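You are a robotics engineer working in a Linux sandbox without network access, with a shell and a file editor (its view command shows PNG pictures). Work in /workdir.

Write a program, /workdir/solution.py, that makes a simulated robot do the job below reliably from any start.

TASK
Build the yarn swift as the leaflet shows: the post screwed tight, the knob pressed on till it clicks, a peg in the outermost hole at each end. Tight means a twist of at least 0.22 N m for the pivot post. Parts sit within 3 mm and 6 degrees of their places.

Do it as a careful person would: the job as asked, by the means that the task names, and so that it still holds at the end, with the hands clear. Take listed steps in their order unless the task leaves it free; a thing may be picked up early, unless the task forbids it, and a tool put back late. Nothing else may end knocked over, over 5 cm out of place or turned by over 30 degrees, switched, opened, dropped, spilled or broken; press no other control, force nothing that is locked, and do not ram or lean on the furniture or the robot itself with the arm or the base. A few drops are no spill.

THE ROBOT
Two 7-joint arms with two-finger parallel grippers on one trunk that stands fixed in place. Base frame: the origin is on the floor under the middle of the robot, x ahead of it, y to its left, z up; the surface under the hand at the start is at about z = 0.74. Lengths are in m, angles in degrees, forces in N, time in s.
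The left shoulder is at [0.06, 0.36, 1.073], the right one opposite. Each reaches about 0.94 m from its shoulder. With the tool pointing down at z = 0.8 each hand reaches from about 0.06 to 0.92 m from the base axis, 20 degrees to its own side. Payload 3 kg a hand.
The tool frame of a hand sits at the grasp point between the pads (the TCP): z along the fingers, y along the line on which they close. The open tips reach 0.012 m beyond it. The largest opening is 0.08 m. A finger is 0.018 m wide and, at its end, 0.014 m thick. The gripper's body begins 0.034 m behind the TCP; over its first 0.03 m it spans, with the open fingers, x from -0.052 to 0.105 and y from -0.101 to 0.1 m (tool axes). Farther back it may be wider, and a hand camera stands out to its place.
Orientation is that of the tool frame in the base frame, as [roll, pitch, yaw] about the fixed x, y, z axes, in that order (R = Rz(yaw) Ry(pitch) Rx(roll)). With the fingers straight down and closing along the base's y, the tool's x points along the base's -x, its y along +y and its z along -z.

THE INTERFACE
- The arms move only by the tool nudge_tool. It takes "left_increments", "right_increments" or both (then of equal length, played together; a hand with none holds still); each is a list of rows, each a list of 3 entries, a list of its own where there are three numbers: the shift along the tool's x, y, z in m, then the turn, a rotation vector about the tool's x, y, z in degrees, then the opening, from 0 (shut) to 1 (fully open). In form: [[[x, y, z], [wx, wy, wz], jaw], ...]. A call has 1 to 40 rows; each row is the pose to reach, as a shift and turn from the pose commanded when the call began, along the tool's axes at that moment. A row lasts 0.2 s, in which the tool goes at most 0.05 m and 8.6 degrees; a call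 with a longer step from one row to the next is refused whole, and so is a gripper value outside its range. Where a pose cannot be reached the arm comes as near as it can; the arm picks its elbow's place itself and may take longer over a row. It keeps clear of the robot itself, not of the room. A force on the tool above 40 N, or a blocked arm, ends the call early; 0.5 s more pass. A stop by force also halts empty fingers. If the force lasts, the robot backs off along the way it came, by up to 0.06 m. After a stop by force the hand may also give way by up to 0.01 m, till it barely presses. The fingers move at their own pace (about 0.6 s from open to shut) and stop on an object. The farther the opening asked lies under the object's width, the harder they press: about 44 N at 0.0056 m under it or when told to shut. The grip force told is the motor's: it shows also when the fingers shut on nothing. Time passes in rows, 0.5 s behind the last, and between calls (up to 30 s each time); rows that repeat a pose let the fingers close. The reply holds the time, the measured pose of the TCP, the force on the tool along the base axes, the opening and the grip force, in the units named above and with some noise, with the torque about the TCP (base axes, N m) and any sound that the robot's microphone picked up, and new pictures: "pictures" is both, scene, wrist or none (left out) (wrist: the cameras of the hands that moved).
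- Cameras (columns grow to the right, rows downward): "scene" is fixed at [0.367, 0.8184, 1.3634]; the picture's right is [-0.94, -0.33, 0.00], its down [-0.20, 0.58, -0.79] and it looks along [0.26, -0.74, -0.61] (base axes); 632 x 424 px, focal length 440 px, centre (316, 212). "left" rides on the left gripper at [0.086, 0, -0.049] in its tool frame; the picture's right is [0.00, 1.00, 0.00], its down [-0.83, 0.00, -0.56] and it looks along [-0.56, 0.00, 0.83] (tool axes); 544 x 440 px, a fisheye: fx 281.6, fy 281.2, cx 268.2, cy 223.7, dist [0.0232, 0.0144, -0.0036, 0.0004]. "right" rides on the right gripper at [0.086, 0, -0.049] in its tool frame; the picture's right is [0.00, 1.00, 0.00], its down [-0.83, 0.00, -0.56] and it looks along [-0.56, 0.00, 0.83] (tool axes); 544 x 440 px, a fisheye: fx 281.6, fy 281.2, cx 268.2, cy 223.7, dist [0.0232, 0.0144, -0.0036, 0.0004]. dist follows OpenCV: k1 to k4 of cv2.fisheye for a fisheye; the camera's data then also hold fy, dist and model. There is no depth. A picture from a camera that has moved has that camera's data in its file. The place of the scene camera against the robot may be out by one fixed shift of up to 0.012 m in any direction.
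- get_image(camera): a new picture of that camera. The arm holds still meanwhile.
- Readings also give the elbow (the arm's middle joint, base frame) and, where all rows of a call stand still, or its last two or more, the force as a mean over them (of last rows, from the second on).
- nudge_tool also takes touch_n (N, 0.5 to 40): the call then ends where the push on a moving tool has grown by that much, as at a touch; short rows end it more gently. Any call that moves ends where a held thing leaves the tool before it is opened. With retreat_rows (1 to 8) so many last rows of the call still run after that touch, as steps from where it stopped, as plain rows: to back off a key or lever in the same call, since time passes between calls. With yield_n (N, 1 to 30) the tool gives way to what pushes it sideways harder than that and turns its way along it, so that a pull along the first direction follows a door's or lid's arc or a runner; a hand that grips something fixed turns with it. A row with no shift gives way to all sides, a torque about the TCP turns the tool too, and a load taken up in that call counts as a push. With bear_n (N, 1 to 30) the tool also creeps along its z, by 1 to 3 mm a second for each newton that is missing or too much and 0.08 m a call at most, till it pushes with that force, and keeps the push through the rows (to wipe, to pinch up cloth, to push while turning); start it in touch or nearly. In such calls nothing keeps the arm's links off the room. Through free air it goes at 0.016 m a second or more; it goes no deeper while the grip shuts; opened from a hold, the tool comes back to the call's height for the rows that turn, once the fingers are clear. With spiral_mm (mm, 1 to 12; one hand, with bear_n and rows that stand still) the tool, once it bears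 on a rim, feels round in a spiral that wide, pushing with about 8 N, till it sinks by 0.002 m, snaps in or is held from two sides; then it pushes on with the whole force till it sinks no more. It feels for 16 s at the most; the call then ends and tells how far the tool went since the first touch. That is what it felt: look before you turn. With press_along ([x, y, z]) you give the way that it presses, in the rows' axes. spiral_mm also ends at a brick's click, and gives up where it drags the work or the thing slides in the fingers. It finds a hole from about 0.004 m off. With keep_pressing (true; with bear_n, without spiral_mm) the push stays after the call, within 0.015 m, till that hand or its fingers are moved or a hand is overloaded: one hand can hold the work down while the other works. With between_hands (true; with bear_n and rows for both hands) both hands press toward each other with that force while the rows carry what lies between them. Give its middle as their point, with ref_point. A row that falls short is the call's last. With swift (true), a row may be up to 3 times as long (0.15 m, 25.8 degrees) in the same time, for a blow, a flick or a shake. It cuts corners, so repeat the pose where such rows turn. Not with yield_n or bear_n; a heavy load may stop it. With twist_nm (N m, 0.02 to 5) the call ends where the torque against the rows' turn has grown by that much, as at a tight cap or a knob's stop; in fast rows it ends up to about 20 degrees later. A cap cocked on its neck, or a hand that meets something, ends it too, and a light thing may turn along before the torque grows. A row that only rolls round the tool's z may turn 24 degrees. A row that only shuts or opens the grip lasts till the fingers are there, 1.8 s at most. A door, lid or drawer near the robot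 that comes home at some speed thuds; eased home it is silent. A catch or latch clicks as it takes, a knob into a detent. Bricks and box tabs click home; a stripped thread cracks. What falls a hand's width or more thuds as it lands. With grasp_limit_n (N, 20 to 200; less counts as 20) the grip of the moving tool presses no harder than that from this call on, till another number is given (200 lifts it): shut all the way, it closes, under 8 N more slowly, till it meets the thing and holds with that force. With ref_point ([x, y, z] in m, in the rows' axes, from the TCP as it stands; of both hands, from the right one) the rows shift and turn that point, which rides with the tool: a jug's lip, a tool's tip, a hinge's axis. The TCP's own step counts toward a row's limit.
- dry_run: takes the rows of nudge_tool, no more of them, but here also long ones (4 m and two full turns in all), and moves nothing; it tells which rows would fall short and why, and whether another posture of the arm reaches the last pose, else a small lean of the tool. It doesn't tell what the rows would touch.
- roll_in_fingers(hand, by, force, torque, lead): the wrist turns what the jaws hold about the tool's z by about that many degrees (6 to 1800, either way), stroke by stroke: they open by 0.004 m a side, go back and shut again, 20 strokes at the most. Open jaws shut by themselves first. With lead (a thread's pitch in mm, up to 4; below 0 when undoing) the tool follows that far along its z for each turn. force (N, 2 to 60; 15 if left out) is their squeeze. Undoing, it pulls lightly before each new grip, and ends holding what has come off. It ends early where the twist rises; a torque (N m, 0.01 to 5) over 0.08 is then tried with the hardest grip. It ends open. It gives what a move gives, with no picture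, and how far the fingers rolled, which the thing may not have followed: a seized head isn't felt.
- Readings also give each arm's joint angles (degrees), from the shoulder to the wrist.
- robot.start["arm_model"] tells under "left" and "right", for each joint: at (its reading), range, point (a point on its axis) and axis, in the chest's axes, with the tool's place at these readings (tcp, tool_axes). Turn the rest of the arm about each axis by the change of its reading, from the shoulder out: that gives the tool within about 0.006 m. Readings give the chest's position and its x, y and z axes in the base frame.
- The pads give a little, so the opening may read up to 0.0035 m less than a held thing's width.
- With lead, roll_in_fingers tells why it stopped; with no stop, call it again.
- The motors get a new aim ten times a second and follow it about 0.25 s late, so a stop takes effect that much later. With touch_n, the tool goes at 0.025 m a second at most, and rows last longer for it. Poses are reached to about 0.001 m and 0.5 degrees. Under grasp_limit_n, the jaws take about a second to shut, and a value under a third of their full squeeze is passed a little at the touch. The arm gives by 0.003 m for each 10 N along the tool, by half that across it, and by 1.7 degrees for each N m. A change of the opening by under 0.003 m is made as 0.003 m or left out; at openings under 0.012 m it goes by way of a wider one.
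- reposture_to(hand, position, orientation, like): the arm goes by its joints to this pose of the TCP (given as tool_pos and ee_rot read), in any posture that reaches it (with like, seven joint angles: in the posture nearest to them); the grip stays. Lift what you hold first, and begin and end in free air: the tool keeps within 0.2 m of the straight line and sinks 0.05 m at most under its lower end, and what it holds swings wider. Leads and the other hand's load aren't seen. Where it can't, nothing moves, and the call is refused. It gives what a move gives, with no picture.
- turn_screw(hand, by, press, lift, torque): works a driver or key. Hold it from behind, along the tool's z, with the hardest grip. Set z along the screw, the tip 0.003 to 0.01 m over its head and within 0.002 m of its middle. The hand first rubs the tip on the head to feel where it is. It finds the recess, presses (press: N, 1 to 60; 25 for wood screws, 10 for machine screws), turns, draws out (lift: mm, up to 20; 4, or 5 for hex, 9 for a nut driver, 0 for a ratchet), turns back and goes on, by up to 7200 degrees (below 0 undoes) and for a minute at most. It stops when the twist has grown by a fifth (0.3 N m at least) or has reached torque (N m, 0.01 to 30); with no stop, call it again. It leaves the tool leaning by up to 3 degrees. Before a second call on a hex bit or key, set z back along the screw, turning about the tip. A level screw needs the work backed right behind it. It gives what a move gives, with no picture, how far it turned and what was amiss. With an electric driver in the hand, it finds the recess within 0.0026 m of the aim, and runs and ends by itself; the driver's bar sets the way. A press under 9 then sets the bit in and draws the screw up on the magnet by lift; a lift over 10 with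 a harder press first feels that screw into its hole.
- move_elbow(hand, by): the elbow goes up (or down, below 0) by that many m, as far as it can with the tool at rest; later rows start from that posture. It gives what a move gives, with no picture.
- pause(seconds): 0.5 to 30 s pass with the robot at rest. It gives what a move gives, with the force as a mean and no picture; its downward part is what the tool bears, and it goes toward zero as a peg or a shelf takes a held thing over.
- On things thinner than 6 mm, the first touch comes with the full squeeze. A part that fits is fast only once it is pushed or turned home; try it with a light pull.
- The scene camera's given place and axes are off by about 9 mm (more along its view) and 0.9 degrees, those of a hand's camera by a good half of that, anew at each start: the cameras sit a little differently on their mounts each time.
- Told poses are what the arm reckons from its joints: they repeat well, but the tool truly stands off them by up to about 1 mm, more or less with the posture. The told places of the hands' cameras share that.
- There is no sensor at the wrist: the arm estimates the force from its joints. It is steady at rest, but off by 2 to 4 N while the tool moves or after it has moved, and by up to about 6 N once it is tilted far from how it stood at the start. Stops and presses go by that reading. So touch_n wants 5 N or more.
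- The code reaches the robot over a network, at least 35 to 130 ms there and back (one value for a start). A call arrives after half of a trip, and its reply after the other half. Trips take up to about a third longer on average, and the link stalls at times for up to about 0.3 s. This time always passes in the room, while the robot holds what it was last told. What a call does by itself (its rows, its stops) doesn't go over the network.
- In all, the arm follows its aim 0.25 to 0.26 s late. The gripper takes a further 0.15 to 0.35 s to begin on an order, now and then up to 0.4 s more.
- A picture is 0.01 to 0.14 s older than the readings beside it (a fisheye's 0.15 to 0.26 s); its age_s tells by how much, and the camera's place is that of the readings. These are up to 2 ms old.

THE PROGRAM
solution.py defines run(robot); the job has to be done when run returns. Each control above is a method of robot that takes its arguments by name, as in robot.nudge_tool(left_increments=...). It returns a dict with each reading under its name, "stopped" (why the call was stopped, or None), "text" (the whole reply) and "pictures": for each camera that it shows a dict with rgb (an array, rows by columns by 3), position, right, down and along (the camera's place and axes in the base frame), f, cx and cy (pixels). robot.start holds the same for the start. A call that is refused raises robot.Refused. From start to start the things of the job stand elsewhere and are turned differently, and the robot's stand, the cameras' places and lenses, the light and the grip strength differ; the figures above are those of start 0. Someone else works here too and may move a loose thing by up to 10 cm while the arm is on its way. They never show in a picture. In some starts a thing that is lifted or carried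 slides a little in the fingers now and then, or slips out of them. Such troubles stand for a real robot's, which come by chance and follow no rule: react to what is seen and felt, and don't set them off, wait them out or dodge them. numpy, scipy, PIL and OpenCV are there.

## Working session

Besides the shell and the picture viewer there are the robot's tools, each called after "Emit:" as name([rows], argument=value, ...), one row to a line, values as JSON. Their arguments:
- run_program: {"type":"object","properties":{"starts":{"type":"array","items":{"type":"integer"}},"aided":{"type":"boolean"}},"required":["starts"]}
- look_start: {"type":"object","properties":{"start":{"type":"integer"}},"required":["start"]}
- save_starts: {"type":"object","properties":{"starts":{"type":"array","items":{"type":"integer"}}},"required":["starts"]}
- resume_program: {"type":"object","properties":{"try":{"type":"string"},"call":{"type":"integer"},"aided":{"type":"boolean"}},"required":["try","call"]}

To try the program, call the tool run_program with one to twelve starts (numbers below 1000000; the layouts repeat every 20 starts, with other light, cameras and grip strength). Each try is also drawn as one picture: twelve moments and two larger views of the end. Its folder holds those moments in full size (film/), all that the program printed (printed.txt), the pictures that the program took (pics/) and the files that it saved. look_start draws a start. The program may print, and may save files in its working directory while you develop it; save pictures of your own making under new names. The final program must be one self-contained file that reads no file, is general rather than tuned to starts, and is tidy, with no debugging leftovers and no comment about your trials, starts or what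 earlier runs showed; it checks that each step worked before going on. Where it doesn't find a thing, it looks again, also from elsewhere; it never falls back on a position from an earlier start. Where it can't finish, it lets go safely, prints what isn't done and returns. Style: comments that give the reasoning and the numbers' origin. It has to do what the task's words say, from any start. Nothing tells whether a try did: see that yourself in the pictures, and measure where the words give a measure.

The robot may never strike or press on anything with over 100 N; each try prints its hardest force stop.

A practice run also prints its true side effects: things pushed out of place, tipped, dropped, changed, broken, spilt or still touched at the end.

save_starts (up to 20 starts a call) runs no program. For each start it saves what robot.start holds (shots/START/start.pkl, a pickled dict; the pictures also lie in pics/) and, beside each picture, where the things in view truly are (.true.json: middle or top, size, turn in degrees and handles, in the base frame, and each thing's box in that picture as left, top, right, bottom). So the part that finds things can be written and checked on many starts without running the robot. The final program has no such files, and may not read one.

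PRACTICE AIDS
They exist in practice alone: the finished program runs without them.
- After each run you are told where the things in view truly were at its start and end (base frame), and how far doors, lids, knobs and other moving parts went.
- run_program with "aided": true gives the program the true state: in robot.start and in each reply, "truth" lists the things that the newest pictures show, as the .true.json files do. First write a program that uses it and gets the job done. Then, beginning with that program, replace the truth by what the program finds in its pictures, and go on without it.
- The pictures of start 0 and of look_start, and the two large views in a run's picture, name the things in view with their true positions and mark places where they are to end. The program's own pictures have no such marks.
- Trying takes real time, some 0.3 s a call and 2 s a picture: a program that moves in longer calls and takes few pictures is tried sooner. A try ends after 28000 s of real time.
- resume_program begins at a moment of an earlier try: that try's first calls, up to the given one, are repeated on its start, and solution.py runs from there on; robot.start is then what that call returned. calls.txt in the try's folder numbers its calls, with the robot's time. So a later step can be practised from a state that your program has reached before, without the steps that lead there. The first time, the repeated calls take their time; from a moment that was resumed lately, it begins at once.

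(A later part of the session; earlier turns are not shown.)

```bash
cd /workdir; wc -l dev/p*.py; cat runs/016_start25/trace.txt | head -400
```

```text
   81 dev/p1_geom.py
  207 dev/p2_shapes.py
  210 dev/p3_fit.py
  119 dev/p4_find.py
  136 dev/p5_arm.py
  272 dev/p6_bench.py
  343 dev/p7_job.py
 1368 total
[20 t31 c16] identify 
     STUD_BAR [525. 160. 767.] y-21.0 up[0. 0.]
     CROSS_FOOT [567. -74. 767.] y69.0 up[0. 0.]
     UPPER_ARM [687. 307. 771.] y-18.0 up[0. 0.]
     LOWER_ARM [708. 370. 771.] y-18.0 up[0. 0.]
     KNOB [ 414. -365.  743.] y0.0 up[0. 0.]
     POST [ 459. -440.  743.] y0.0 up[0. 0.]
     COLLAR [ 429. -308.  743.] y0.0 up[0. 0.]
     PEG [ 576. -341.  747.] y0.0 up[0. 0.]
     PEG [ 540. -470.  747.] y0.0 up[0. 0.]
     PEG [ 549. -425.  747.] y0.0 up[0. 0.]
     PEG [ 561. -383.  747.] y0.0 up[0. 0.]
     PEG_TRAY [ 483. -383.  740.] y-15.0 up[0. 0.]
     ARM_TRAY [684. 301. 740.] y-18.0 up[0. 0.]
     LEAFLET [813. -92. 740.] y-15.0 up[0. 0.]
[46 t105 c19] fit#0 calibrate<g [11, 12, 13] 0.89 STUD_BAR [527.9 162.4 764.9] y-20.5 up[-0.1 -0.5] 0.82 0.91 0.98 0.98 1.00 1.00 1.00 0.45 0.00 0.00 0.43
[46 t105 c20] fit#1 calibrate<g [17, 18, 19] 0.81 STUD_BAR [528.1 163.  763.5] y-20.4 up[0.2 0.3] 0.80 0.86 0.99 0.98 0.94 0.99 0.97 0.42 0.81 0.81 0.74
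[46 t105 c49] identify 
     STUD_BAR [568.9 -68.9 764.3] y70.3 up[-0.3  0.1]
     CROSS_FOOT [527.9 162.4 764.5] y-20.5 up[ 0.1 -0. ]
     UPPER_ARM [689.3 309.4 773.1] y-17.3 up[-0.2 -0.6]
     LOWER_ARM [709.4 374.4 773. ] y-17.3 up[-0.  -0.2]
     KNOB [ 413.3 -364.8  746.2] y-10.8 up[-0.7 -0. ]
     POST [ 460.4 -439.7  746.5] y-1.4 up[0. 0.]
     COLLAR [ 429.  -306.8  746.3] y2.7 up[-1.3 -1.2]
     PEG [ 575.8 -338.5  747.7] y5.4 up[ 0.  -0.2]
     PEG [ 540.3 -469.1  747.7] y9.7 up[ 0.2 -0. ]
     PEG [ 551.9 -425.5  747.7] y-6.9 up[ 0.3 -0.1]
     PEG [ 563.3 -382.   747.9] y-6.0 up[ 0.4 -0. ]
     PEG_TRAY [ 481.1 -385.   738.9] y-15.7 up[-0.1 -0.4]
     ARM_TRAY [689.6 306.5 740.5] y-17.4 up[0.2 0.3]
     LEAFLET [828. -95. 740.] y-9.0 up[0. 0.]
[46 t105 c50] fit#2 calibrate<g [11, 12, 13] 0.96 STUD_BAR [569.1 -68.5 765.2] y70.3 up[ 0.1 -0.1] 0.97 1.00 0.98 0.98 1.00 1.00 1.00 0.70 0.00 0.00 0.50
[46 t105 c50] fit#3 calibrate<g [17, 18, 19] 0.84 STUD_BAR [568.7 -68.9 763.3] y70.2 up[-0.4  0.2] 0.90 0.96 0.99 0.99 0.94 1.00 0.97 0.42 0.83 0.81 0.77
[46 t105 c79] identify 
     STUD_BAR [568.9 -68.8 764.5] y70.3 up[-0.2  0.1]
     CROSS_FOOT [528.  162.4 764.7] y-20.5 up[0.1 0. ]
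     UPPER_ARM [689.4 309.5 773.3] y-17.3 up[-0.2 -0.6]
     LOWER_ARM [709.4 374.5 773.2] y-17.3 up[-0.  -0.2]
     KNOB [ 413.3 -364.8  746.3] y11.2 up[-0.6  0.2]
     POST [ 460.4 -439.6  746.5] y-0.1 up[-0.  0.]
     COLLAR [ 429.1 -306.7  746.4] y3.5 up[-1.4 -1.3]
     PEG [ 575.9 -338.5  747.8] y5.2 up[-0.  -0.2]
     PEG [ 540.3 -469.1  747.7] y-9.5 up[ 0.2 -0. ]
     PEG [ 551.9 -425.5  747.8] y-8.1 up[ 0.3 -0.1]
     PEG [ 563.4 -382.   748. ] y-4.5 up[ 0.4 -0. ]
     PEG_TRAY [ 481. -385.  739.] y-15.6 up[-0.2 -0.4]
     ARM_TRAY [689.6 306.5 740.6] y-17.4 up[0.2 0.3]
     LEAFLET [828. -95. 740.] y-9.0 up[0. 0.]
[46 t105 c79] calibrate [(array([ 2.6,  3.2, -1.4]), array([-0.2,  0.1, -0.1])), (array([ 1.1,  2. , -6.5]), array([-0. , -0.1, -0.4]))]
[52 t150 c79] fit#4 settle<pick [20, 21] True CROSS_FOOT [528.3 162.4 765.1] y-20.4 up[ 0.  -0.2] 1.00
[52 t150 c79] choose_grip cross foot cost 0.8 left [33.  0. -5.] y180.0 up[0. 0.] firm True
[54 t154 c79] fit#5 pick<add [22] True CROSS_FOOT [528.1 162.9 765.1] y-20.5 up[-0.1 -0. ] 1.00
[56 t158 c79] reach_down err [ 0.1 -0.3  0.2]
[58 t162 c79] take cross foot at [559.  151.3 760.1] y159.5 up[0. 0.] opening 35.7 grip [33.2 -0.1 -4.7] y179.8 up[ 0. -0.] j [  6.8  29.6  14.2 127.5 -16.8  24.7  13.8]
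[60 t165 c80] fit#6 check_grip<g [23] True CROSS_FOOT [582.8 -31.1 812.5] y-19.9 up[ 0.1 -0.1] 1.00
[60 t165 c80] check_grip opening 35.7 grip [33.2  0.4 -5.2] y179.8 up[-0. -0.]
[60 t165 c80] fit#7 track_foot<track [23] True STUD_BAR [569.1 -68.1 765.1] y70.3 up[-0.  -0.1] 0.87
[68 t175 c80] sink short 3.6 lag 3.6 err [ 0.1 -0.4] [600.3 -80.2 760.5] y160.2 up[-0.1  0. ] j [ 27.3  52.4  13.8  88.1 -16.5  41.6  28.6] 
[71 t179 c80] fit#8 check_grip<g [24] True CROSS_FOOT [582.5 -30.5 811.5] y-19.6 up[-0. -0.] 1.00
[71 t179 c80] check_grip opening 35.7 grip [33.2  0.2 -5. ] y179.8 up[ 0. -0.]
[71 t179 c80] fit#9 track_foot<track [24] True STUD_BAR [569.4 -68.7 764.8] y70.5 up[-0.1 -0.1] 0.93
[74 t184 c80] sink short 24.1 lag 4.0 err [-0.8 -0.4] [601.8 -80.5 781. ] y160.2 up[-0.5  0.1] j [ 26.   50.6  15.5  88.3 -17.   44.   28.6] 
[77 t187 c80] fit#10 check_grip<g [25] True CROSS_FOOT [583.2 -31.  813.4] y-19.8 up[ 2.2 -0.8] 0.98
[77 t187 c80] check_grip opening 35.7 grip [33.   0.3 -6.4] y-180.0 up[-2.4 -0. ]
[77 t187 c80] fit#11 track_foot<track [25] True STUD_BAR [569.4 -68.7 764.9] y70.5 up[-0.  -0.1] 0.86
[85 t197 c80] sink short 3.2 lag 3.1 err [ 0.6 -0.3] [599.2 -80.4 760.2] y160.7 up[ 2.2 -0.9] j [ 27.5  51.4  13.5  90.6 -18.3  37.9  30.9] 
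[89 t201 c80] fit#12 track_foot<track [26] True STUD_BAR [567.6 -68.9 765. ] y70.4 up[-0.  0.] 0.99
[89 t201 c80] fit#13 sits<g [26] 1.0 CROSS_FOOT [566.2 -68.3 765.2] y160.8 up[-0.3  0.2] 1.00
[89 t201 c80] sits cross foot False goal [567.6 -68.9 763. ] y160.4 up[0. 0.]
[93 t209 c81] fit#14 track_foot<track [27, 28] True STUD_BAR [567.8 -69.5 764.7] y70.4 up[0. 0.] 0.93
[93 t209 c81] fit#15 sits<g [27, 28] 0.96 CROSS_FOOT [567.5 -69.  764.7] y160.8 up[ 0.  -0.1] 0.96
[93 t209 c81] sits cross foot True goal [567.8 -69.5 763. ] y160.4 up[0. 0.]
[93 t209 c81] choose_grip post cost 0.0 right [ 0.  0. 70.] y180.0 up[0. 0.] firm True
[96 t218 c81] fit#16 pick<add [29] True POST [ 459.9 -439.6  746.7] y-0.1 up[0.1 0. ] 0.99
[98 t222 c81] reach_down err [ 0.7  0.6 -0.5]
[100 t226 c81] take post at [ 460.  -439.6  816.7] y179.9 up[-0. -0.] opening 7.8 grip [ 0.7 -0.1 69.6] y179.9 up[-0.1  0.1] j [-13.7   5.    2.4 154.8  -0.1  20.1 -11. ]
[102 t230 c82] fit#17 check_grip<g [30] True POST [566.7 -68.9 801.9] y-4.5 up[ 0.2 -0.3] 1.00
[102 t230 c82] check_grip opening 7.8 grip [ 0.8 -0.2 69.8] y179.9 up[-0.4  0. ]
[102 t230 c82] fit#18 track_foot<track [30] True STUD_BAR [567.4 -69.5 763.4] y70.5 up[-0. -0.] 1.00 0.99
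[107 t236 c82] sink short 2.5 lag 2.5 err [-0.3 -0.1] [567.4 -69.5 839.3] y175.4 up[ 0.3 -0.1] j [ 15.9  27.2  13.7 119.7 -11.5  34.1  42.3] 
[111 t240 c83] fit#19 track_foot<track [31] True STUD_BAR [567.5 -69.8 763.2] y70.5 up[ 0. -0.] 0.93 0.95
[111 t240 c83] fit#20 sits<g [31] 0.82 POST [568.7 -69.7 769.8] y70.6 up[-3.4  0.3] 0.82
[111 t240 c83] sits post True goal [567.5 -69.8 768. ] y70.5 up[0. 0.]
[114 t251 c84] fit#21 track_foot<track [32] True STUD_BAR [567.4 -69.  765. ] y70.7 up[-0.   0.1] 0.78 0.96 1.00
[116 t255 c84] reach_down err [-0.3  0.1 -0.2]
[117 t325 c84] roll_in_fingers ['fingers rolled: 636.0', 'strokes: 11'] None
[123 t339 c84] fit#22 track_foot<post_rise [33, 34] True STUD_BAR [565.4 -66.9 764.5] y60.3 up[ 0.  -0.1] 0.96 0.97 0.64
[123 t339 c84] fit#23 post_rise<g [33, 34] 0.97 STUD_BAR [565.3 -67.1 764.6] y60.4 up[-0.1 -0.4] 0.98 0.97
[123 t339 c84] fit#24 post_rise<g [33, 34] 1.0 POST [565.3 -66.9 767.4] y60.3 up[ 0.2 -0. ] 1.00
[123 t339 c84] post_rise 2.74
[127 t352 c85] fit#25 track_foot<track [35] True STUD_BAR [565.1 -66.7 763.5] y60.5 up[-0.1  0.1] 0.83 0.95 1.00
[129 t356 c85] reach_down err [ 0.2 -0.2  0.6]
[130 t414 c85] roll_in_fingers ['fingers rolled: 744.0', 'strokes: 7', 'stopped: it turns too hard, or the strokes slip, at about 0.21 N m'] it turns too hard, or the strokes slip, at about 0.21 N m
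[136 t424 c85] fit#26 track_foot<post_rise [36, 37] True STUD_BAR [565.4 -68.7 762.3] y48.3 up[-0.1  0.1] 0.76 0.52 0.92
[136 t424 c85] fit#27 post_rise<g [36, 37] 0.89 STUD_BAR [565.9 -68.5 763.1] y47.7 up[ 0.5 -0.1] 0.87 0.92
[136 t424 c86] fit#28 post_rise<g [36, 37] 1.0 POST [565.3 -68.2 763.7] y48.3 up[ 0.1 -0.1] 1.00
[136 t424 c86] post_rise 0.61
[138 t430 c86] fit#29 track_foot<track [38] True STUD_BAR [565.7 -68.3 763. ] y47.4 up[-0.1 -0. ] 0.74 0.91 0.90
[140 t434 c86] reach_down err [0.3 0.1 0.2]
[143 t440 c86] nudge_tool ['stopped in row 5 (right hand): the torque grew by the amount asked; the commanded pose is now the measured one'] stopped in row 5 (right hand): the torque grew by the amount asked; the commanded pose is now the measured one
[147 t445 c87] fit#30 track_foot<track [39] True STUD_BAR [565.5 -67.5 763.1] y47.2 up[-0.1  0. ] 0.62 0.95 0.94
[149 t450 c87] reach_down err [ 0.3 -0.2 -0.4]
[152 t454 c87] nudge_tool ['stopped in row 3 (right hand): the torque grew by the amount asked; the commanded pose is now the measured one'] stopped in row 3 (right hand): the torque grew by the amount asked; the commanded pose is now the measured one
[158 t467 c87] fit#31 track_foot<post_rise [40, 41] True STUD_BAR [566.3 -67.6 763.2] y47.7 up[ 0.3 -0.1] 0.89 0.90 0.99
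[158 t467 c87] fit#32 post_rise<g [40, 41] 0.92 STUD_BAR [566.7 -67.5 763.1] y47.8 up[ 0.5 -0.1] 0.90 0.93
[158 t467 c87] fit#33 post_rise<g [40, 41] 0.99 POST [566.2 -67.5 763.6] y47.7 up[ 0.  -0.2] 0.99
[158 t467 c87] post_rise 0.47
[158 t467 c88] choose_grip collar cost 0.6 right [ 0.  0. 15.] y-120.0 up[0. 0.] firm True
[160 t473 c89] fit#34 pick<add [42] True COLLAR [ 429.2 -306.6  746. ] y3.5 up[-1.4 -1.2] 0.88
[162 t477 c89] reach_down err [ 0.1 -0.3 -0. ]
[164 t480 c89] take collar at [ 429.  -306.8  761. ] y-116.4 up[0. 0.] opening 30.6 grip [-0.1 -0.  15. ] y-120.0 up[-0.1  0. ] j [-42.6  19.4  39.1 155.2 -52.2  15.3 -17.6]
[166 t484 c89] fit#35 check_grip<g [43] True COLLAR [566.1 -66.4 881.3] y3.1 up[-0.1 -0.5] 1.00
[166 t484 c89] check_grip opening 30.6 grip [-1.   0.  14.7] y-120.0 up[ 0.4 -0.1]
[166 t484 c89] fit#36 track_foot<track [43] True STUD_BAR [566.3 -67.5 763.7] y47.3 up[0.  0.1] 0.48 0.98 1.00
[179 t499 c90] sink short 1.9 lag 1.9 err [-0.2  0.4] [565.7 -67.9 828.7] y-117.9 up[-0.1 -0.5] j [-12.5  37.5  42.9 117.2 -40.   41.1  -5.8] 
[183 t503 c90] fit#37 track_foot<track [44] True STUD_BAR [566.5 -67.6 763.1] y47.3 up[0. 0.] 0.54 0.98 0.98
[183 t503 c90] fit#38 sits<g [44] 0.96 COLLAR [566.2 -67.1 813.2] y47.3 up[-0.6 -0.5] 0.96
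[183 t503 c90] sits collar True goal [566.5 -67.6 813. ] y47.3 up[0. 0.]
[189 t518 c90] fit#39 settle<pick [45, 46] True LOWER_ARM [709.5 374.6 773.4] y-17.3 up[-0.  -0.1] 0.98
[189 t518 c90] choose_grip lower arm cost 0.8 left [33.  0. -5.] y180.0 up[0. 0.] firm True
[191 t522 c90] fit#40 pick<add [47] True LOWER_ARM [709.6 374.9 773.6] y-17.4 up[0.1 0. ] 0.98
[193 t527 c90] reach_down err [0.2 0.2 0.4]
[195 t530 c90] take lower arm at [741.1 365.1 768.6] y162.6 up[-0. -0.] opening 29.6 grip [33.1  0.1 -4.6] y-179.8 up[-0.1  0.1] j [ -0.4  44.7   0.   95.   -0.1  40.1 -17.6]
[197 t534 c90] fit#41 check_grip<g [48] True LOWER_ARM [536.5 -39.9 899.7] y47.3 up[-0.1  0.5] 1.00
[197 t534 c90] check_grip opening 29.6 grip [32.6  0.6 -4.4] y-179.8 up[-0.2  0.5]
[197 t534 c90] fit#42 track_foot<track [48] True STUD_BAR [566.3 -67.5 764.4] y47.3 up[ 0. -0.] 0.20 0.89 0.20 0.90
[207 t546 c91] sink short 3.2 lag 3.1 err [0.6 0.3] [589.3 -43.6 840.9] y-132.7 up[-0.3  0.3] j [39.1 37.4 -1.9 99.7  1.6 43.3 83.6] 
[211 t550 c91] fit#43 track_foot<track [49] True STUD_BAR [566.2 -67.5 764.5] y47.1 up[-0.1  0.1] 0.00 0.90 0.00 0.27
[211 t550 c91] fit#44 sits<g [49] 0.99 LOWER_ARM [565.4 -67.3 844.9] y47.3 up[-0.3  0.1] 0.99
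[211 t550 c91] sits lower arm True goal [566.2 -67.5 843. ] y47.1 up[0. 0.]
[215 t560 c91] fit#45 settle<pick [50, 51] True UPPER_ARM [689.9 309.7 772.8] y-17.3 up[0.1 0.1] 1.00
[215 t560 c91] choose_grip upper arm cost 1.1 left [33.  0. -5.] y180.0 up[0. 0.] firm True
[217 t564 c91] fit#46 pick<add [52] True UPPER_ARM [689.4 310.4 773.1] y-17.4 up[-0.1  0.1] 1.00
[219 t568 c91] reach_down err [0.2 0.1 0.2]
[221 t572 c91] take upper arm at [720.9 300.6 768.1] y162.6 up[ 0. -0.] opening 29.6 grip [33.1 -0.1 -4.8] y179.9 up[-0.1  0. ] j [  4.9  42.2   0.2  99.7  -0.2  38.  -12.2]
[223 t576 c92] fit#47 check_grip<g [53] True UPPER_ARM [594.8 -39.1 890.8] y-42.6 up[ 0.2 -0.2] 0.98
[223 t576 c92] check_grip opening 29.6 grip [32.7  0.6 -4.7] y179.8 up[-0.2 -0. ]
[223 t576 c92] fit#48 track_arms<track [53] True POST [566.6 -67.4 764.2] y47.5 up[-0.1 -0.1] 0.27 0.27 0.98
[231 t586 c92] sink short 3.1 lag 3.1 err [ 0.9 -0.1] [591.  -90.4 840.5] y137.2 up[ 0.1 -0.1] j [31.7 42.6 10.2 91.4 -9.5 46.7  2.9] 
[235 t590 c92] fit#49 track_arms<track [54] True POST [567.  -68.  763.7] y47.1 up[0. 0.] 0.00 0.00 1.00
[235 t590 c92] fit#50 sits<g [54] 0.99 UPPER_ARM [566.4 -67.3 844.6] y137.3 up[-0.2  0.2] 0.99
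[235 t590 c92] sits upper arm True goal [567.  -67.9 843. ] y137.4 up[0. 0.]
[235 t590 c93] choose_grip knob cost 1.5 right [ 0.  0. 22.] y165.0 up[0. 0.] firm True
[238 t599 c93] fit#51 pick<add [55] True KNOB [ 413.1 -364.7  746.3] y11.2 up[-0.7  0.4] 0.91
[240 t603 c93] reach_down err [-0.5 -0.9 -0.3]
[242 t606 c93] take knob at [ 412.8 -364.5  768.3] y176.2 up[ 0. -0.] opening 26.2 grip [-0.5  0.  21.7] y164.8 up[ 0.1 -0.1] j [-10.4   9.9   7.  162.9 -10.    7.6  10.5]
[244 t611 c94] fit#52 check_grip<g [56] True KNOB [565.4 -68.3 882.3] y17.1 up[1.4 0.1] 1.00
[244 t611 c94] check_grip opening 26.2 grip [ 0.7  0.1 19.9] y164.8 up[-1.3 -0.2]
[244 t611 c94] fit#53 track_arms<track [56] True POST [567.3 -67.9 762.7] y47.1 up[-0.1 -0. ] 0.89 0.00 0.98 0.99
[256 t624 c94] sink short 17.7 lag 10.3 err [-0.2  0. ] [567.2 -67.9 868.1] y-178.0 up[ 1.6 -0.1] j [  5.7  25.1  24.4 120.2 -18.4  36.8  40.7] 
[259 t628 c95] fit#54 check_grip<g [57] True KNOB [566.  -67.9 881.8] y17.1 up[ 2.8 -0. ] 0.97
[259 t628 c95] check_grip opening 26.2 grip [ 2.2  0.3 20. ] y164.8 up[-4.1 -0.3]
[259 t628 c95] fit#55 track_arms<track [57] True POST [568.  -68.  762.5] y47.1 up[-0.1 -0. ] 0.94 0.07 0.97 0.97
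[267 t638 c95] sink short 25.3 lag 9.7 err [5.  0.4] [575.7 -67.8 875.9] y-178.2 up[ 4.8 -0. ] j [  6.8  24.   23.  120.7 -20.5  34.4  42.5] 
[270 t642 c96] fit#56 check_grip<g [58] True KNOB [562.8 -68.8 883.4] y18.0 up[21.2  0.7] 0.90
[270 t642 c96] check_grip opening 26.2 grip [ 7.7  0.2 18.2] y163.3 up[-25.1  -0.4]
[270 t642 c96] fit#57 track_arms<track [58] True POST [566.8 -68.7 762.7] y47.1 up[-0. -0.] 1.00 0.07 1.00 0.99
[282 t656 c96] nudge_tool ['heard: snap'] None
[282 t656 c96] sink short 16.3 lag 8.8 err [ 0.6 -0.4] [564.3 -69.  866.5] y167.1 up[24.7 -6.4] j [ 25.   21.    4.6 127.1 -59.3  22.8  95.9] heard: snap
[286 t660 c97] fit#58 track_arms<track [59] True POST [565.1 -68.8 763.1] y47.2 up[ 0. -0.] 0.97 0.13 0.99 0.96
[286 t660 c97] fit#59 sits<g [59] 0.93 KNOB [565.1 -68.9 844.3] y47.1 up[-1.4  0.4] 0.93
[286 t660 c97] sits knob True goal [565.1 -68.8 844.5] y47.1 up[0. 0.]
[286 t660 c98] choose_grip peg cost 0.3 right [ 0.  0. 82.] y-165.0 up[0. 0.] firm True
[286 t660 c99] choose_grip peg cost 0.3 right [ 0.  0. 82.] y-150.0 up[0. 0.] firm True
[286 t660 c99] choose_grip peg cost 0.4 right [ 0.  0. 82.] y-135.0 up[0. 0.] firm True
[286 t660 c101] choose_grip peg cost 0.3 right [ 0.  0. 82.] y135.0 up[0. 0.] firm True
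[286 t660 c102] choose_grip peg cost 0.3 right [ 0.  0. 82.] y135.0 up[0. 0.] firm True
[288 t669 c102] fit#60 pick<add [60] True PEG [ 563.7 -381.7  748. ] y-4.5 up[0.2 0. ] 0.83
[290 t673 c102] reach_down err [ 0.  -0.  -0.3]
[292 t677 c102] take peg at [ 564.1 -381.7  830. ] y130.5 up[-0. -0.] opening 12.9 grip [ 0.  -0.  81.8] y134.9 up[-0.  0.] j [ -4.   14.5   1.5 136.6  -0.9  28.9  47.8]
[294 t682 c103] fit#61 check_grip<g [61] True PEG [677.9  52.3 867.9] y2.3 up[-0.7  0.9] 0.97
[294 t682 c103] check_grip opening 12.9 grip [-0.7 -0.1 81.1] y134.9 up[0.9 0.2]
[294 t682 c103] fit#62 track_arms<track [61] True POST [564.6 -71.  763. ] y47.1 up[-0.1  0.1] 0.89 0.27 0.88 0.97 0.94
[299 t688 c103] sink short 0.2 lag 0.2 err [ 0.6 -0.3] [676.8  49.9 911.3] y137.3 up[-0.7  0.9] j [24.6 45.1 12.2 75.9 -8.6 60.1 80.4] 
[302 t691 c103] fit#63 track_arms<track [62] True POST [564.9 -70.1 762.4] y46.9 up[-0.1 -0. ] 0.97 0.20 0.89 0.98 1.00
[302 t691 c103] fit#64 sits<g [62] 1.0 PEG [676.4  50.7 827.5] y47.3 up[-0.2  0.3] 1.00
[302 t691 c103] sits peg True goal [676.7  51.1 827. ] y47.3 up[0. 0.]
[302 t691 c105] choose_grip peg cost 0.0 right [ 0.  0. 82.] y135.0 up[0. 0.] firm True
[302 t691 c106] choose_grip peg cost 0.1 right [ 0.  0. 82.] y135.0 up[0. 0.] firm True
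[302 t691 c107] choose_grip peg cost 0.1 right [ 0.  0. 82.] y135.0 up[0. 0.] firm True
[302 t691 c108] choose_grip peg cost 0.0 right [ 0.  0. 82.] y135.0 up[0. 0.] firm True
[304 t700 c108] fit#65 pick<add [63] True PEG [ 575.8 -338.   748. ] y5.2 up[ 0.2 -0.2] 0.76
[306 t704 c108] reach_down err [ 0.8  0.  -0.1]
[308 t707 c108] take peg at [ 576.1 -338.3  830. ] y140.2 up[-0.  0.] opening 12.9 grip [ 0.7 -0.1 81.9] y134.9 up[-0.   0.1] j [ -2.3  16.    4.4 134.3  -2.3  29.7  43.9]
[310 t711 c109] fit#66 check_grip<g [64] True PEG [ 686.9 -182.   868.6] y2.6 up[-0.7  0.8] 0.93
[310 t711 c109] check_grip opening 12.9 grip [ 0.1 -0.2 81.6] y134.9 up[0.9 0.1]
[310 t711 c109] fit#67 track_arms<track [64] True POST [564.  -67.6 763.3] y47.1 up[-0.  0.] 0.00 0.00 0.00 0.88 0.00 0.00
[315 t717 c110] sink short -0.2 lag -0.2 err [ 0.3 -0.3] [ 686.5 -180.8  911.4] y137.2 up[-0.6  0.8] j [  8.3  28.6   8.3 103.2  -4.   48.9  61. ] 
[318 t721 c110] fit#68 track_arms<track [65] True POST [563.7 -67.  763.1] y47.0 up[-0.  0.] 0.00 0.00 0.00 0.90 0.00 0.00
[318 t721 c110] fit#69 sits<g [65] 0.99 PEG [ 685.4 -179.6  827.7] y47.2 up[-0.2  0.3] 0.99
[318 t721 c110] sits peg True goal [ 684.8 -179.1  827. ] y47.2 up[0. 0.]
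[318 t721 c110] choose_grip peg cost 0.1 right [ 0.  0. 82.] y135.0 up[0. 0.] firm True
[318 t721 c111] choose_grip peg cost 0.1 right [ 0.  0. 82.] y135.0 up[0. 0.] firm True
[318 t721 c112] choose_grip peg cost 0.1 right [ 0.  0. 82.] y135.0 up[0. 0.] firm True
[320 t726 c112] fit#70 pick<add [66] True PEG [ 551.8 -425.4  747.8] y-8.1 up[0.2 0.1] 0.86
[322 t730 c112] reach_down err [ 0.9 -0.2 -0.2]
[324 t734 c112] take peg at [ 552.1 -425.3  829.8] y126.9 up[-0. -0.] opening 12.9 grip [ 0.6  0.1 81.8] y135.1 up[-0.  -0.1] j [ -7.9  13.5   0.3 138.2  -0.2  28.4  45.6]
[326 t738 c112] fit#71 check_grip<g [67] True PEG [442.6  45.6 868. ] y2.0 up[ 0.2 -0. ] 0.97
[326 t738 c112] check_grip opening 12.9 grip [ 1.  -0.2 80.7] y135.1 up[-0.3  0.1]
[326 t738 c113] fit#72 track_arms<track [67] True POST [565.1 -69.8 763.6] y46.9 up[ 0.1 -0. ] 0.00 0.00 0.99 0.55 0.00 0.95 0.38
[331 t745 c113] sink short -0.6 lag -0.6 err [ 0.7 -0.2] [445.7  42.2 910.2] y137.1 up[ 0.1 -0.1] j [ 22.1  15.9  24.3 125.3 -10.3  40.6  96.3] 
[334 t748 c113] fit#73 track_arms<track [68] True POST [566.  -69.9 763.1] y47.2 up[0.1 0. ] 0.00 0.00 0.96 0.91 1.00 0.93 1.00
[334 t748 c113] fit#74 sits<g [68] 0.96 PEG [445.9  41.9 827.6] y47.1 up[-0.2  0.4] 0.96
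[334 t748 c113] sits peg True goal [445.2  42.5 827. ] y47.1 up[0. 0.]
[334 t748 c114] choose_grip peg cost 0.0 right [ 0.  0. 82.] y150.0 up[0. 0.] firm True
[334 t748 c114] choose_grip peg cost 0.0 right [ 0.  0. 82.] y150.0 up[0. 0.] firm True
[336 t754 c115] fit#75 pick<add [69] True PEG [ 540.5 -468.9  747.7] y-9.5 up[-0.1  0.1] 0.90
[338 t758 c115] reach_down err [-0.   0.6  0.5]
[340 t762 c115] take peg at [ 540.4 -468.8  829.7] y140.5 up[ 0. -0.] opening 12.9 grip [-0.3  0.1 82.6] y150.2 up[-0.1 -0.1] j [ -7.4  13.   -5.  139.1   2.1  27.9  25.2]
[342 t766 c115] fit#76 check_grip<g [70] True PEG [ 454.2 -190.8  870.5] y-13.0 up[-1.8  2. ] 0.95
[342 t766 c115] check_grip opening 12.9 grip [-0.7 -0.2 80.8] y150.2 up[2.5 0. ]
[342 t766 c115] fit#77 track_arms<track [70] True POST [567.1 -68.2 762.6] y47.2 up[0.  0.1] 0.94 0.20 0.87 0.95 1.00 0.00 1.00 0.00
[347 t772 c116] sink short 0.4 lag 0.4 err [0.2 0.1] [ 457.4 -190.9  911.1] y137.7 up[-1.6  1.7] j [  9.3  -3.2  13.5 149.4   5.2  34.6  60.8] 
[350 t776 c116] fit#78 track_arms<track [71] True POST [567.3 -67.7 762.2] y47.5 up[0.  0.1] 1.00 0.20 0.88 0.97 1.00 0.00 1.00 0.00
[350 t776 c116] fit#79 sits<g [71] 0.96 PEG [ 456.1 -189.6  827.4] y47.6 up[-0.2  0.2] 0.96
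[350 t776 c116] sits peg True goal [ 456.2 -189.6  827. ] y47.6 up[0. 0.]
[351 t779 c116] PRINT The swift is built.
```

```bash
cd /workdir; cat dev/p7_job.py
```

```text
# ----------------------------------------------------------------------------- the swift

FOOT_TOP = TABLE_Z + RUBBER_FEET + STUD_BAR.height
THREAD = 5 * MM            # the post stands this high on the stud before it is turned: four turns of an M8 thread
THREAD_PITCH = 1.25
TIGHT = 0.3                # N m: the 0.22 asked for, and a margin for the reading's noise
SPINNING = LOWER_ARM, UPPER_ARM, PEG
# Where each part sits, counted from the top of the foot, and how far above that it first meets the stud, axle or hole.
SEATS = {STUD_BAR: flat((0, 0, 0)), CROSS_FOOT: flat((0, 0, 0), 90), POST: flat(THREAD * Z), COLLAR: flat(50 * MM * Z),
         LOWER_ARM: flat(80 * MM * Z), UPPER_ARM: flat(80 * MM * Z, 90), KNOB: flat(81.5 * MM * Z)}
PEG_SEATS = [flat(ARM_HOLES[-1] * level(yaw) + 64 * MM * Z) for yaw in (0, 90, 180, 270)]
ENTRY = {CROSS_FOOT: 24 * MM, POST: 14 * MM - THREAD, COLLAR: 44 * MM, LOWER_ARM: 32 * MM, UPPER_ARM: 23 * MM,
         KNOB: 12.5 * MM, PEG: 16 * MM}


class Builder(Bench):
    def __init__(self, robot):
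        self.stud_bar, self.cross_foot = Part(STUD_BAR, name="studded bar"), Part(CROSS_FOOT, name="cross foot")
        self.lower_arm, self.upper_arm = Part(LOWER_ARM, name="lower arm"), Part(UPPER_ARM, name="upper arm")
        self.post, self.collar, self.knob = Part(POST, name="post"), Part(COLLAR, name="collar"), Part(KNOB, name="knob")
        self.pegs = [Part(PEG, name="peg") for _ in PEG_SEATS]
        self.leaflet = Part(LEAFLET)
        super().__init__(robot, [self.stud_bar, self.cross_foot, self.upper_arm, self.lower_arm, self.knob, self.post,
                                 self.collar, *self.pegs, Part(PEG_TRAY), Part(ARM_TRAY), self.leaflet])
        self.built = {}        # the parts that are in place, with their seats
        self.centre, self.foot_yaw, self.arm_yaw = None, 0.0, 0.0

    # ---- knowing where things are

    def place(self, shape, seat):
        return flat(self.centre, self.arm_yaw if shape in SPINNING else self.foot_yaw) @ seat

    def arrange(self, centre):
        """Stands the model of what is built upright at that point."""
        self.centre = np.array([centre[0], centre[1], FOOT_TOP])
        if self.lower_arm not in self.built:
            self.arm_yaw = self.foot_yaw
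        for part, seat in self.built.items():
            part.pose = self.place(part.shape, seat)

    def track_foot(self, views, moves=(Pose(),)):
        foot = [part for part in self.built if part.shape not in SPINNING]
        if not best_fit(foot, moves, views, STANDING, self.present(), frame=Pose(self.centre)):
            raise Setback("the foot is not where it was")
        self.foot_yaw = heading(self.stud_bar.pose.R[:, 0])
        self.arrange(self.stud_bar.pose.p)

    def track_arms(self, views, yaws=(0,)):
        top = [part for part in self.built if part.shape not in (STUD_BAR, CROSS_FOOT)]
        moves = [Pose().turned(turn(yaw * Z), self.centre) for yaw in yaws]
        if not best_fit(top, moves, views, (2, 2, 0.7, 0.2, 0.2, 4), self.present(), frame=Pose(self.lower_arm.pose.p)):
            raise Setback("the arms are not where they were")
        self.arm_yaw = heading(self.lower_arm.pose.R[:, 0])
        self.arrange(self.lower_arm.pose.p)

    def track(self, views):
        """Brings up to date what the next part goes on: the foot stands loose, and the arms spin."""
        if self.lower_arm in self.built:
            self.track_arms(views, (0, 4, -4))
        else:
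            self.track_foot(views)

    def overview(self, attempt):
        """Views of the whole table; each new attempt takes them from other directions."""
        views = []
        for arm in self.arms:
            arm.width = FULL_OPENING
            for x, y in (0.45, 0.22), (0.72, 0.06), (0.72, 0.42), (0.46, 0.56):
                self.travel(arm, Pose([x, arm.sign * y, OVERVIEW_Z], tool_axes((0, 25, -25)[attempt % 3], -12)))
                views.append(arm.view())
        return views

    def identify(self, views):
        """Finds everything afresh."""
        search = Search(views)
        self.table = cv2.distanceTransform(search.table, cv2.DIST_L2, 5) * CELL
        self.leaflet.pose = next((pose for _, pose in search.candidates(LEAFLET_FOOT, attitudes([0], range(-60, 61, 3)), 1)), None)
        loose = {thing: thing.pose for thing in self.things if thing not in self.built and thing is not self.leaflet}
        for thing in loose:
            thing.pose = None
        if self.built:
            shifts = [flat(pose.p, heading(pose.R[:, 0])).at_height(FOOT_TOP) @ self.stud_bar.pose.inverse()
                      for _, pose in search.candidates(STUD_BAR, LAID_OUT[STUD_BAR], 3)]
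            self.track_foot(views, [Pose()] + shifts)
            if self.lower_arm in self.built:
                self.track_arms(views, sorted(range(-180, 180, 6), key=abs))
            for part in self.built:
                search.know(part)
        for thing, last_pose in loose.items():
            thing.pose = search.find(thing.shape)
            if not thing.pose and last_pose:          # it may be stuck half way on, in no pose that the search knows
                thing.pose = last_pose
                if not settle(thing, views, search.known) or thing.support < 0.75:
                    thing.pose = None
            if thing.pose:
                search.know(thing)
        for twins in (self.stud_bar, self.cross_foot), (self.lower_arm, self.upper_arm):
            if views[0].camera.calibrated and all(part in loose and part.pose for part in twins):
                search.tell_apart(*twins)

    def survey(self, attempt):
        views = self.overview(attempt)
        self.identify(views)
        if not views[0].camera.calibrated:
            self.calibrate(views)

    def calibrate(self, views):
        """A camera may sit a centimetre off its stated place. Views of the same parts from several sides show how."""
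        parts = [part for part in self.present(self.leaflet) if part.shape.colour is not BLUE]
        if len(parts) < 4:
            raise Setback("the parts were not found")
        for arm in self.arms:
            for y in 0, 0.35:
                target = min((part.pose.p for part in parts), key=lambda p: np.hypot(p[0] - 0.5, p[1] - arm.sign * y))
                views += self.look(arm, target, [60 * arm.sign], 65) + self.look(arm, target, [0], 52, 0.16)
                views += self.look(arm, target, [-70 * arm.sign])
        for reaches in (14, 14, 10, 6, 4, 3), (5, 4, 3, 2.5):
            for arm in self.arms:
                parts = [part for part in self.present(self.leaflet) if part.shape.colour is not BLUE]
                fit(parts, [view for view in views if view.camera is arm.camera], LOOSE, reaches=reaches, camera=arm.camera)
                arm.camera.calibrated = True
            self.identify(views)

    def need(self, *parts):
        for part in parts:
            if not part.pose:
                raise Setback(f"the {part.name} was not found")

    # ---- the steps

    def suits(self, site):
        """Whether the swift can be built there: in easy reach of both hands, and with room for feet, arms and fingers."""
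        reach = [np.linalg.norm((site.p - arm.chain.points[0])[:2]) for arm in self.arms]
        feet = variants(STUD_BAR, site)[:1] + [site @ SEATS[CROSS_FOOT]]
        cloud = self.cloud(self.stud_bar, self.cross_foot, self.post)
        return (max(reach) < 0.72        # a leaning hand reaches 0.885 m, and the farthest peg is 0.165 m beyond the post
                and all(self.on_table(foot(STUD_BAR.skin[::7]), 0.01) and gap(CROSS_FOOT.boxes, foot, cloud) > 0.012
                        and gap(LOWER_ARM.boxes, foot @ SEATS[LOWER_ARM], cloud) > 0.025 for foot in feet))

    def make_foot(self):
        self.built = {}
        self.need(self.stud_bar, self.cross_foot)
        bar = self.stud_bar
        crossed = np.linalg.norm(bar.pose.p - self.cross_foot.pose.p) < 0.03
        if not crossed and not self.suits(flat(bar.pose.p, heading(bar.pose.R[:, 0]))):
            site = next((spot for spot in self.free_spots(bar, 0.028)
                         if all(self.suits(spot.shifted(4 * MM * d)) for d in (X, -X, Y, -Y))), None)
            if site:
                self.set_down(self.pick(bar, site), [site])
        self.built = {bar: SEATS[STUD_BAR]}
        self.foot_yaw = heading(bar.pose.R[:, 0])
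        self.arrange(bar.pose.p)
        try:
            self.add(self.cross_foot)
        except Setback:
            self.built = {}        # till they are joined, the two bars have to be told apart again
            raise

    def sits(self, part, seat, views):
        """Whether the views show the part in its seat, well within the 3 mm and 6 degrees allowed."""
        self.track(views)
        goal = self.place(part.shape, seat)
        seen = Part(part.shape, goal)
        fit([seen], views, (2, 2, 2, 3, 3, 3), self.present(part))
        off = goal.inverse() @ seen.pose
        return seen.support > 0.6 and np.linalg.norm(off.p) < 2.5 * MM and angle_between(off.R[:, 2], Z) < 4.5

    def add(self, part, seat=None):
        """Puts a part in its seat, unless it is there already, and checks that it sits."""
        seat = seat or SEATS[part.shape]
        self.need(part)
        goal = self.place(part.shape, seat)
        arm = self.nearest_arm(goal.p)
        there = np.linalg.norm(part.pose.p - goal.p) < 6 * MM and self.sits(part, seat, self.look(arm, goal.p, (-45, 45), 45))
        if not there:
            arm = self.pick(part, goal)
            self.insert(arm, seat)
            self.let_go(arm)
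            if not (self.sits(part, seat, [arm.view()]) or self.sits(part, seat, self.look(arm, goal.p, (-45, 45), 45))):
                raise Setback(f"the {part.name} does not sit")
        self.built[part] = seat
        self.arrange(self.centre)

    def line_up(self, arm, seat, above, aside=0.0):
        """Holds the part over its seat and looks at both, so that the camera's errors cancel. Gives the hand's final pose."""
        def hand():
            tool = self.hand_for(arm, self.place(arm.held.shape, seat))
            if not tool:
                raise Setback(f"the {arm.held.name} cannot be put on as it is held")
            return tool

        tool = hand()
        self.travel(arm, tool.raised(ENTRY[arm.held.shape] + above).shifted(aside * tool.R[:, 1]))
        view = arm.view()
        self.check_grip(arm, view)
        self.track([view])
        return hand()

    def insert(self, arm, seat):
        part, entry = arm.held, ENTRY[arm.held.shape]
        for feel in 0 * X, X, -X, Y, -Y:        # the chamfers catch 2.5 mm; if the part does not go on, try that much aside
            tool = self.line_up(arm, seat, 0.025, 0.04 if part.shape in BARS else 0)      # a bar hides what is under it
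            tool = tool.shifted(2 * MM * feel)
            arm.move(tool.at_height(max(arm.aim.p[2], tool.p[2] + entry + 0.02)), tool.raised(entry + 3 * MM), step=0.012)
            if part.shape is KNOB:
                home = self.press(arm, tool)
            elif part.shape is PEG:      # a push on an arm's end levers the knob off, so the peg falls its last 3 mm
                home = self.sink(arm, tool.raised(3 * MM), give=1.5 * MM) < 2 * MM
            else:
                home = self.sink(arm, tool.raised(-MM)) < 3.5 * MM
            if home:
                return
            arm.move(tool.raised(entry + 0.02), step=6 * MM)
        raise Setback(f"the {part.name} would not go on")

    def press(self, arm, tool):
        """Presses the knob till it clicks; 10 mm of give are 33 N, more than the stiffest push fit takes."""
        self.sink(arm, tool.raised(-0.014), step=2 * MM, give=9 * MM)
        return "snap" in arm.sounds or "click" in arm.sounds

    def post_hand(self, height, lean, sweep):
        """The arm and grip (in the post's frame) with the least strain all through a clockwise turn by `sweep`."""
        cloud, foot = self.cloud(self.post), flat(self.post.pose.p)
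        yaws = range(-180, 180, 15)
        options = []
        for arm in self.arms:
            strains = [strain(arm, foot @ Pose(height * Z, tool_axes(yaw, lean)), POST.width + 2 * FINGER_ROOM, cloud) for yaw in yaws]
            options += [(max(strains[i - k] for k in range(sweep // 15 + 1)), arm, yaw) for i, yaw in enumerate(yaws)]
        cost, arm, yaw = min(options, key=lambda option: option[0])
        if cost == np.inf:
            raise Setback("no hand can get at the post")
        return arm, Pose(height * Z, tool_axes(yaw, lean))

    def reach_post(self, arm, grip, width):
        arm.width = width + 2 * FINGER_ROOM
        self.travel(arm, grip.shifted(self.post.pose.p + HOVER * Z))
        self.track([arm.view()])
        self.reach_down(arm, grip.shifted(self.post.pose.p))

    def post_rise(self, arm):
        """How high the post stands over the foot, seen from low down."""
        views = self.look(arm, self.centre + 0.03 * Z, (-40, 40), 35, 0.2)
        self.track_foot(views)
        fit([self.stud_bar, self.cross_foot], views, (1, 1, 2, 0.3, 0.3, 1), self.present(), frame=Pose(self.centre))
        if fit([self.post], views, (1, 1, 4, 1, 1, 1), self.present()) < SEEN:
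            raise Setback("the post does not show on the foot")
        rise = self.post.pose.p[2] - self.stud_bar.pose.p[2]
        self.built[self.post] = flat(np.clip(rise, 0, THREAD) * Z)
        self.arrange(self.centre)
        return rise

    def run_post_down(self):
        """Spins the post down by its axle, with so light a squeeze that the loose foot is not spun with it."""
        for squeeze in 15, 20, 30:
            arm, grip = self.post_hand(70 * MM, 0, 90)
            self.reach_post(arm, grip, 8 * MM)
            arm.note(self.robot.roll_in_fingers(hand=arm.side, by=1800, force=squeeze, lead=THREAD_PITCH))
            arm.aim = arm.pose
            self.let_go(arm)
            if self.post_rise(arm) < 0.8 * MM:
                return
        raise Setback("the post does not go down")

    def tighten_post(self):
        """The thin axle slips in the fingers at 0.2 N m, so a leaning hand takes the wood. Its push keeps the foot still."""
        stops = 0
        for _ in range(8):
            arm, grip = self.post_hand(32 * MM, -45, 60)
            self.reach_post(arm, grip, POST.width)
            arm.jaws(0)
            if abs(arm.opening - POST.width) > 4 * MM:
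                raise Setback("the fingers missed the post")
            arm.follow([arm.aim.raised(-k * MM) for k in (1, 2, 3, 4)])        # about 10 N
            stopped = arm.follow([arm.aim.turned(turn(-1.5 * k * Z), arm.aim.p) for k in range(1, 41)], twist_nm=TIGHT)
            self.let_go(arm)
            stops += "torque" in (stopped or "")
            if stops == 2:         # once more than needed, as one stop could be the reading's noise
                if self.post_rise(arm) > 1.5 * MM:
                    raise Setback("the post is tight but not down")
                self.built[self.post] = flat((0, 0, 0))
                return self.arrange(self.centre)
        raise Setback("the post does not get tight")

    def add_peg(self):
        """The farthest free hole first, so that the hand need not reach over pegs."""
        loose = [peg for peg in self.pegs if peg not in self.built and peg.pose]
        if not loose:
            raise Setback("no loose peg was found")
        free = [seat for seat in PEG_SEATS if seat not in self.built.values()]
        for peg, seat in product(loose, free):
            if np.linalg.norm(peg.pose.p - self.place(PEG, seat).p) < 0.025:       # left there by the last attempt
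                return self.add(peg, seat)
        shoulder = self.nearest_arm(loose[0].pose.p).chain.points[0]
        seat = max(free, key=lambda seat: np.linalg.norm(self.place(PEG, seat).p - shoulder))
        return self.add(min(loose, key=lambda peg: self.choose_grip(peg, self.place(PEG, seat))[0]), seat)

    # ---- the job

    def free_hands(self):
        """After a setback: puts down what is still held and backs off."""
        for arm in self.arms:
            if arm.held:
                arm.jaws(0)
                if arm.opening > 2 * MM:
                    arm.move(arm.aim.raised(0.05), step=0.01)
                    self.set_aside(arm)
                arm.held = None
            if arm.pose.p[2] < OVERVIEW_Z - HOVER:
                self.let_go(arm)

    def build(self):
        """Does the leaflet's steps in order. Gives those that are not done."""
        steps = [("crossing the foot bars", self.make_foot), ("standing the post on the stud", partial(self.add, self.post)),
                 ("screwing the post down", self.run_post_down), ("tightening the post", self.tighten_post)]
        steps += [(f"putting on the {part.name}", partial(self.add, part)) for part in (self.collar, self.lower_arm, self.upper_arm, self.knob)]
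        steps += [(f"putting in peg {k + 1}", self.add_peg) for k in range(len(self.pegs))]
        attempt = 0
        while steps and attempt < 6:
            try:
                if attempt or self.table is None:
                    self.free_hands()
                    self.survey(attempt)
                steps[0][1]()
                steps, attempt = steps[1:], 0
            except (Setback, self.robot.Refused) as trouble:
                print(f"{steps[0][0]}: {trouble}")
                attempt += 1
        return [name for name, _ in steps]


def run(robot):
    builder = Builder(robot)
    undone = builder.build()
    try:
        if undone:
            builder.free_hands()
        for arm in builder.arms:
            builder.park(arm)
    except (Setback, robot.Refused) as trouble:
        print(f"clearing the hands: {trouble}")
    print("Not done: " + "; ".join(undone) if undone else "The swift is built.")
```

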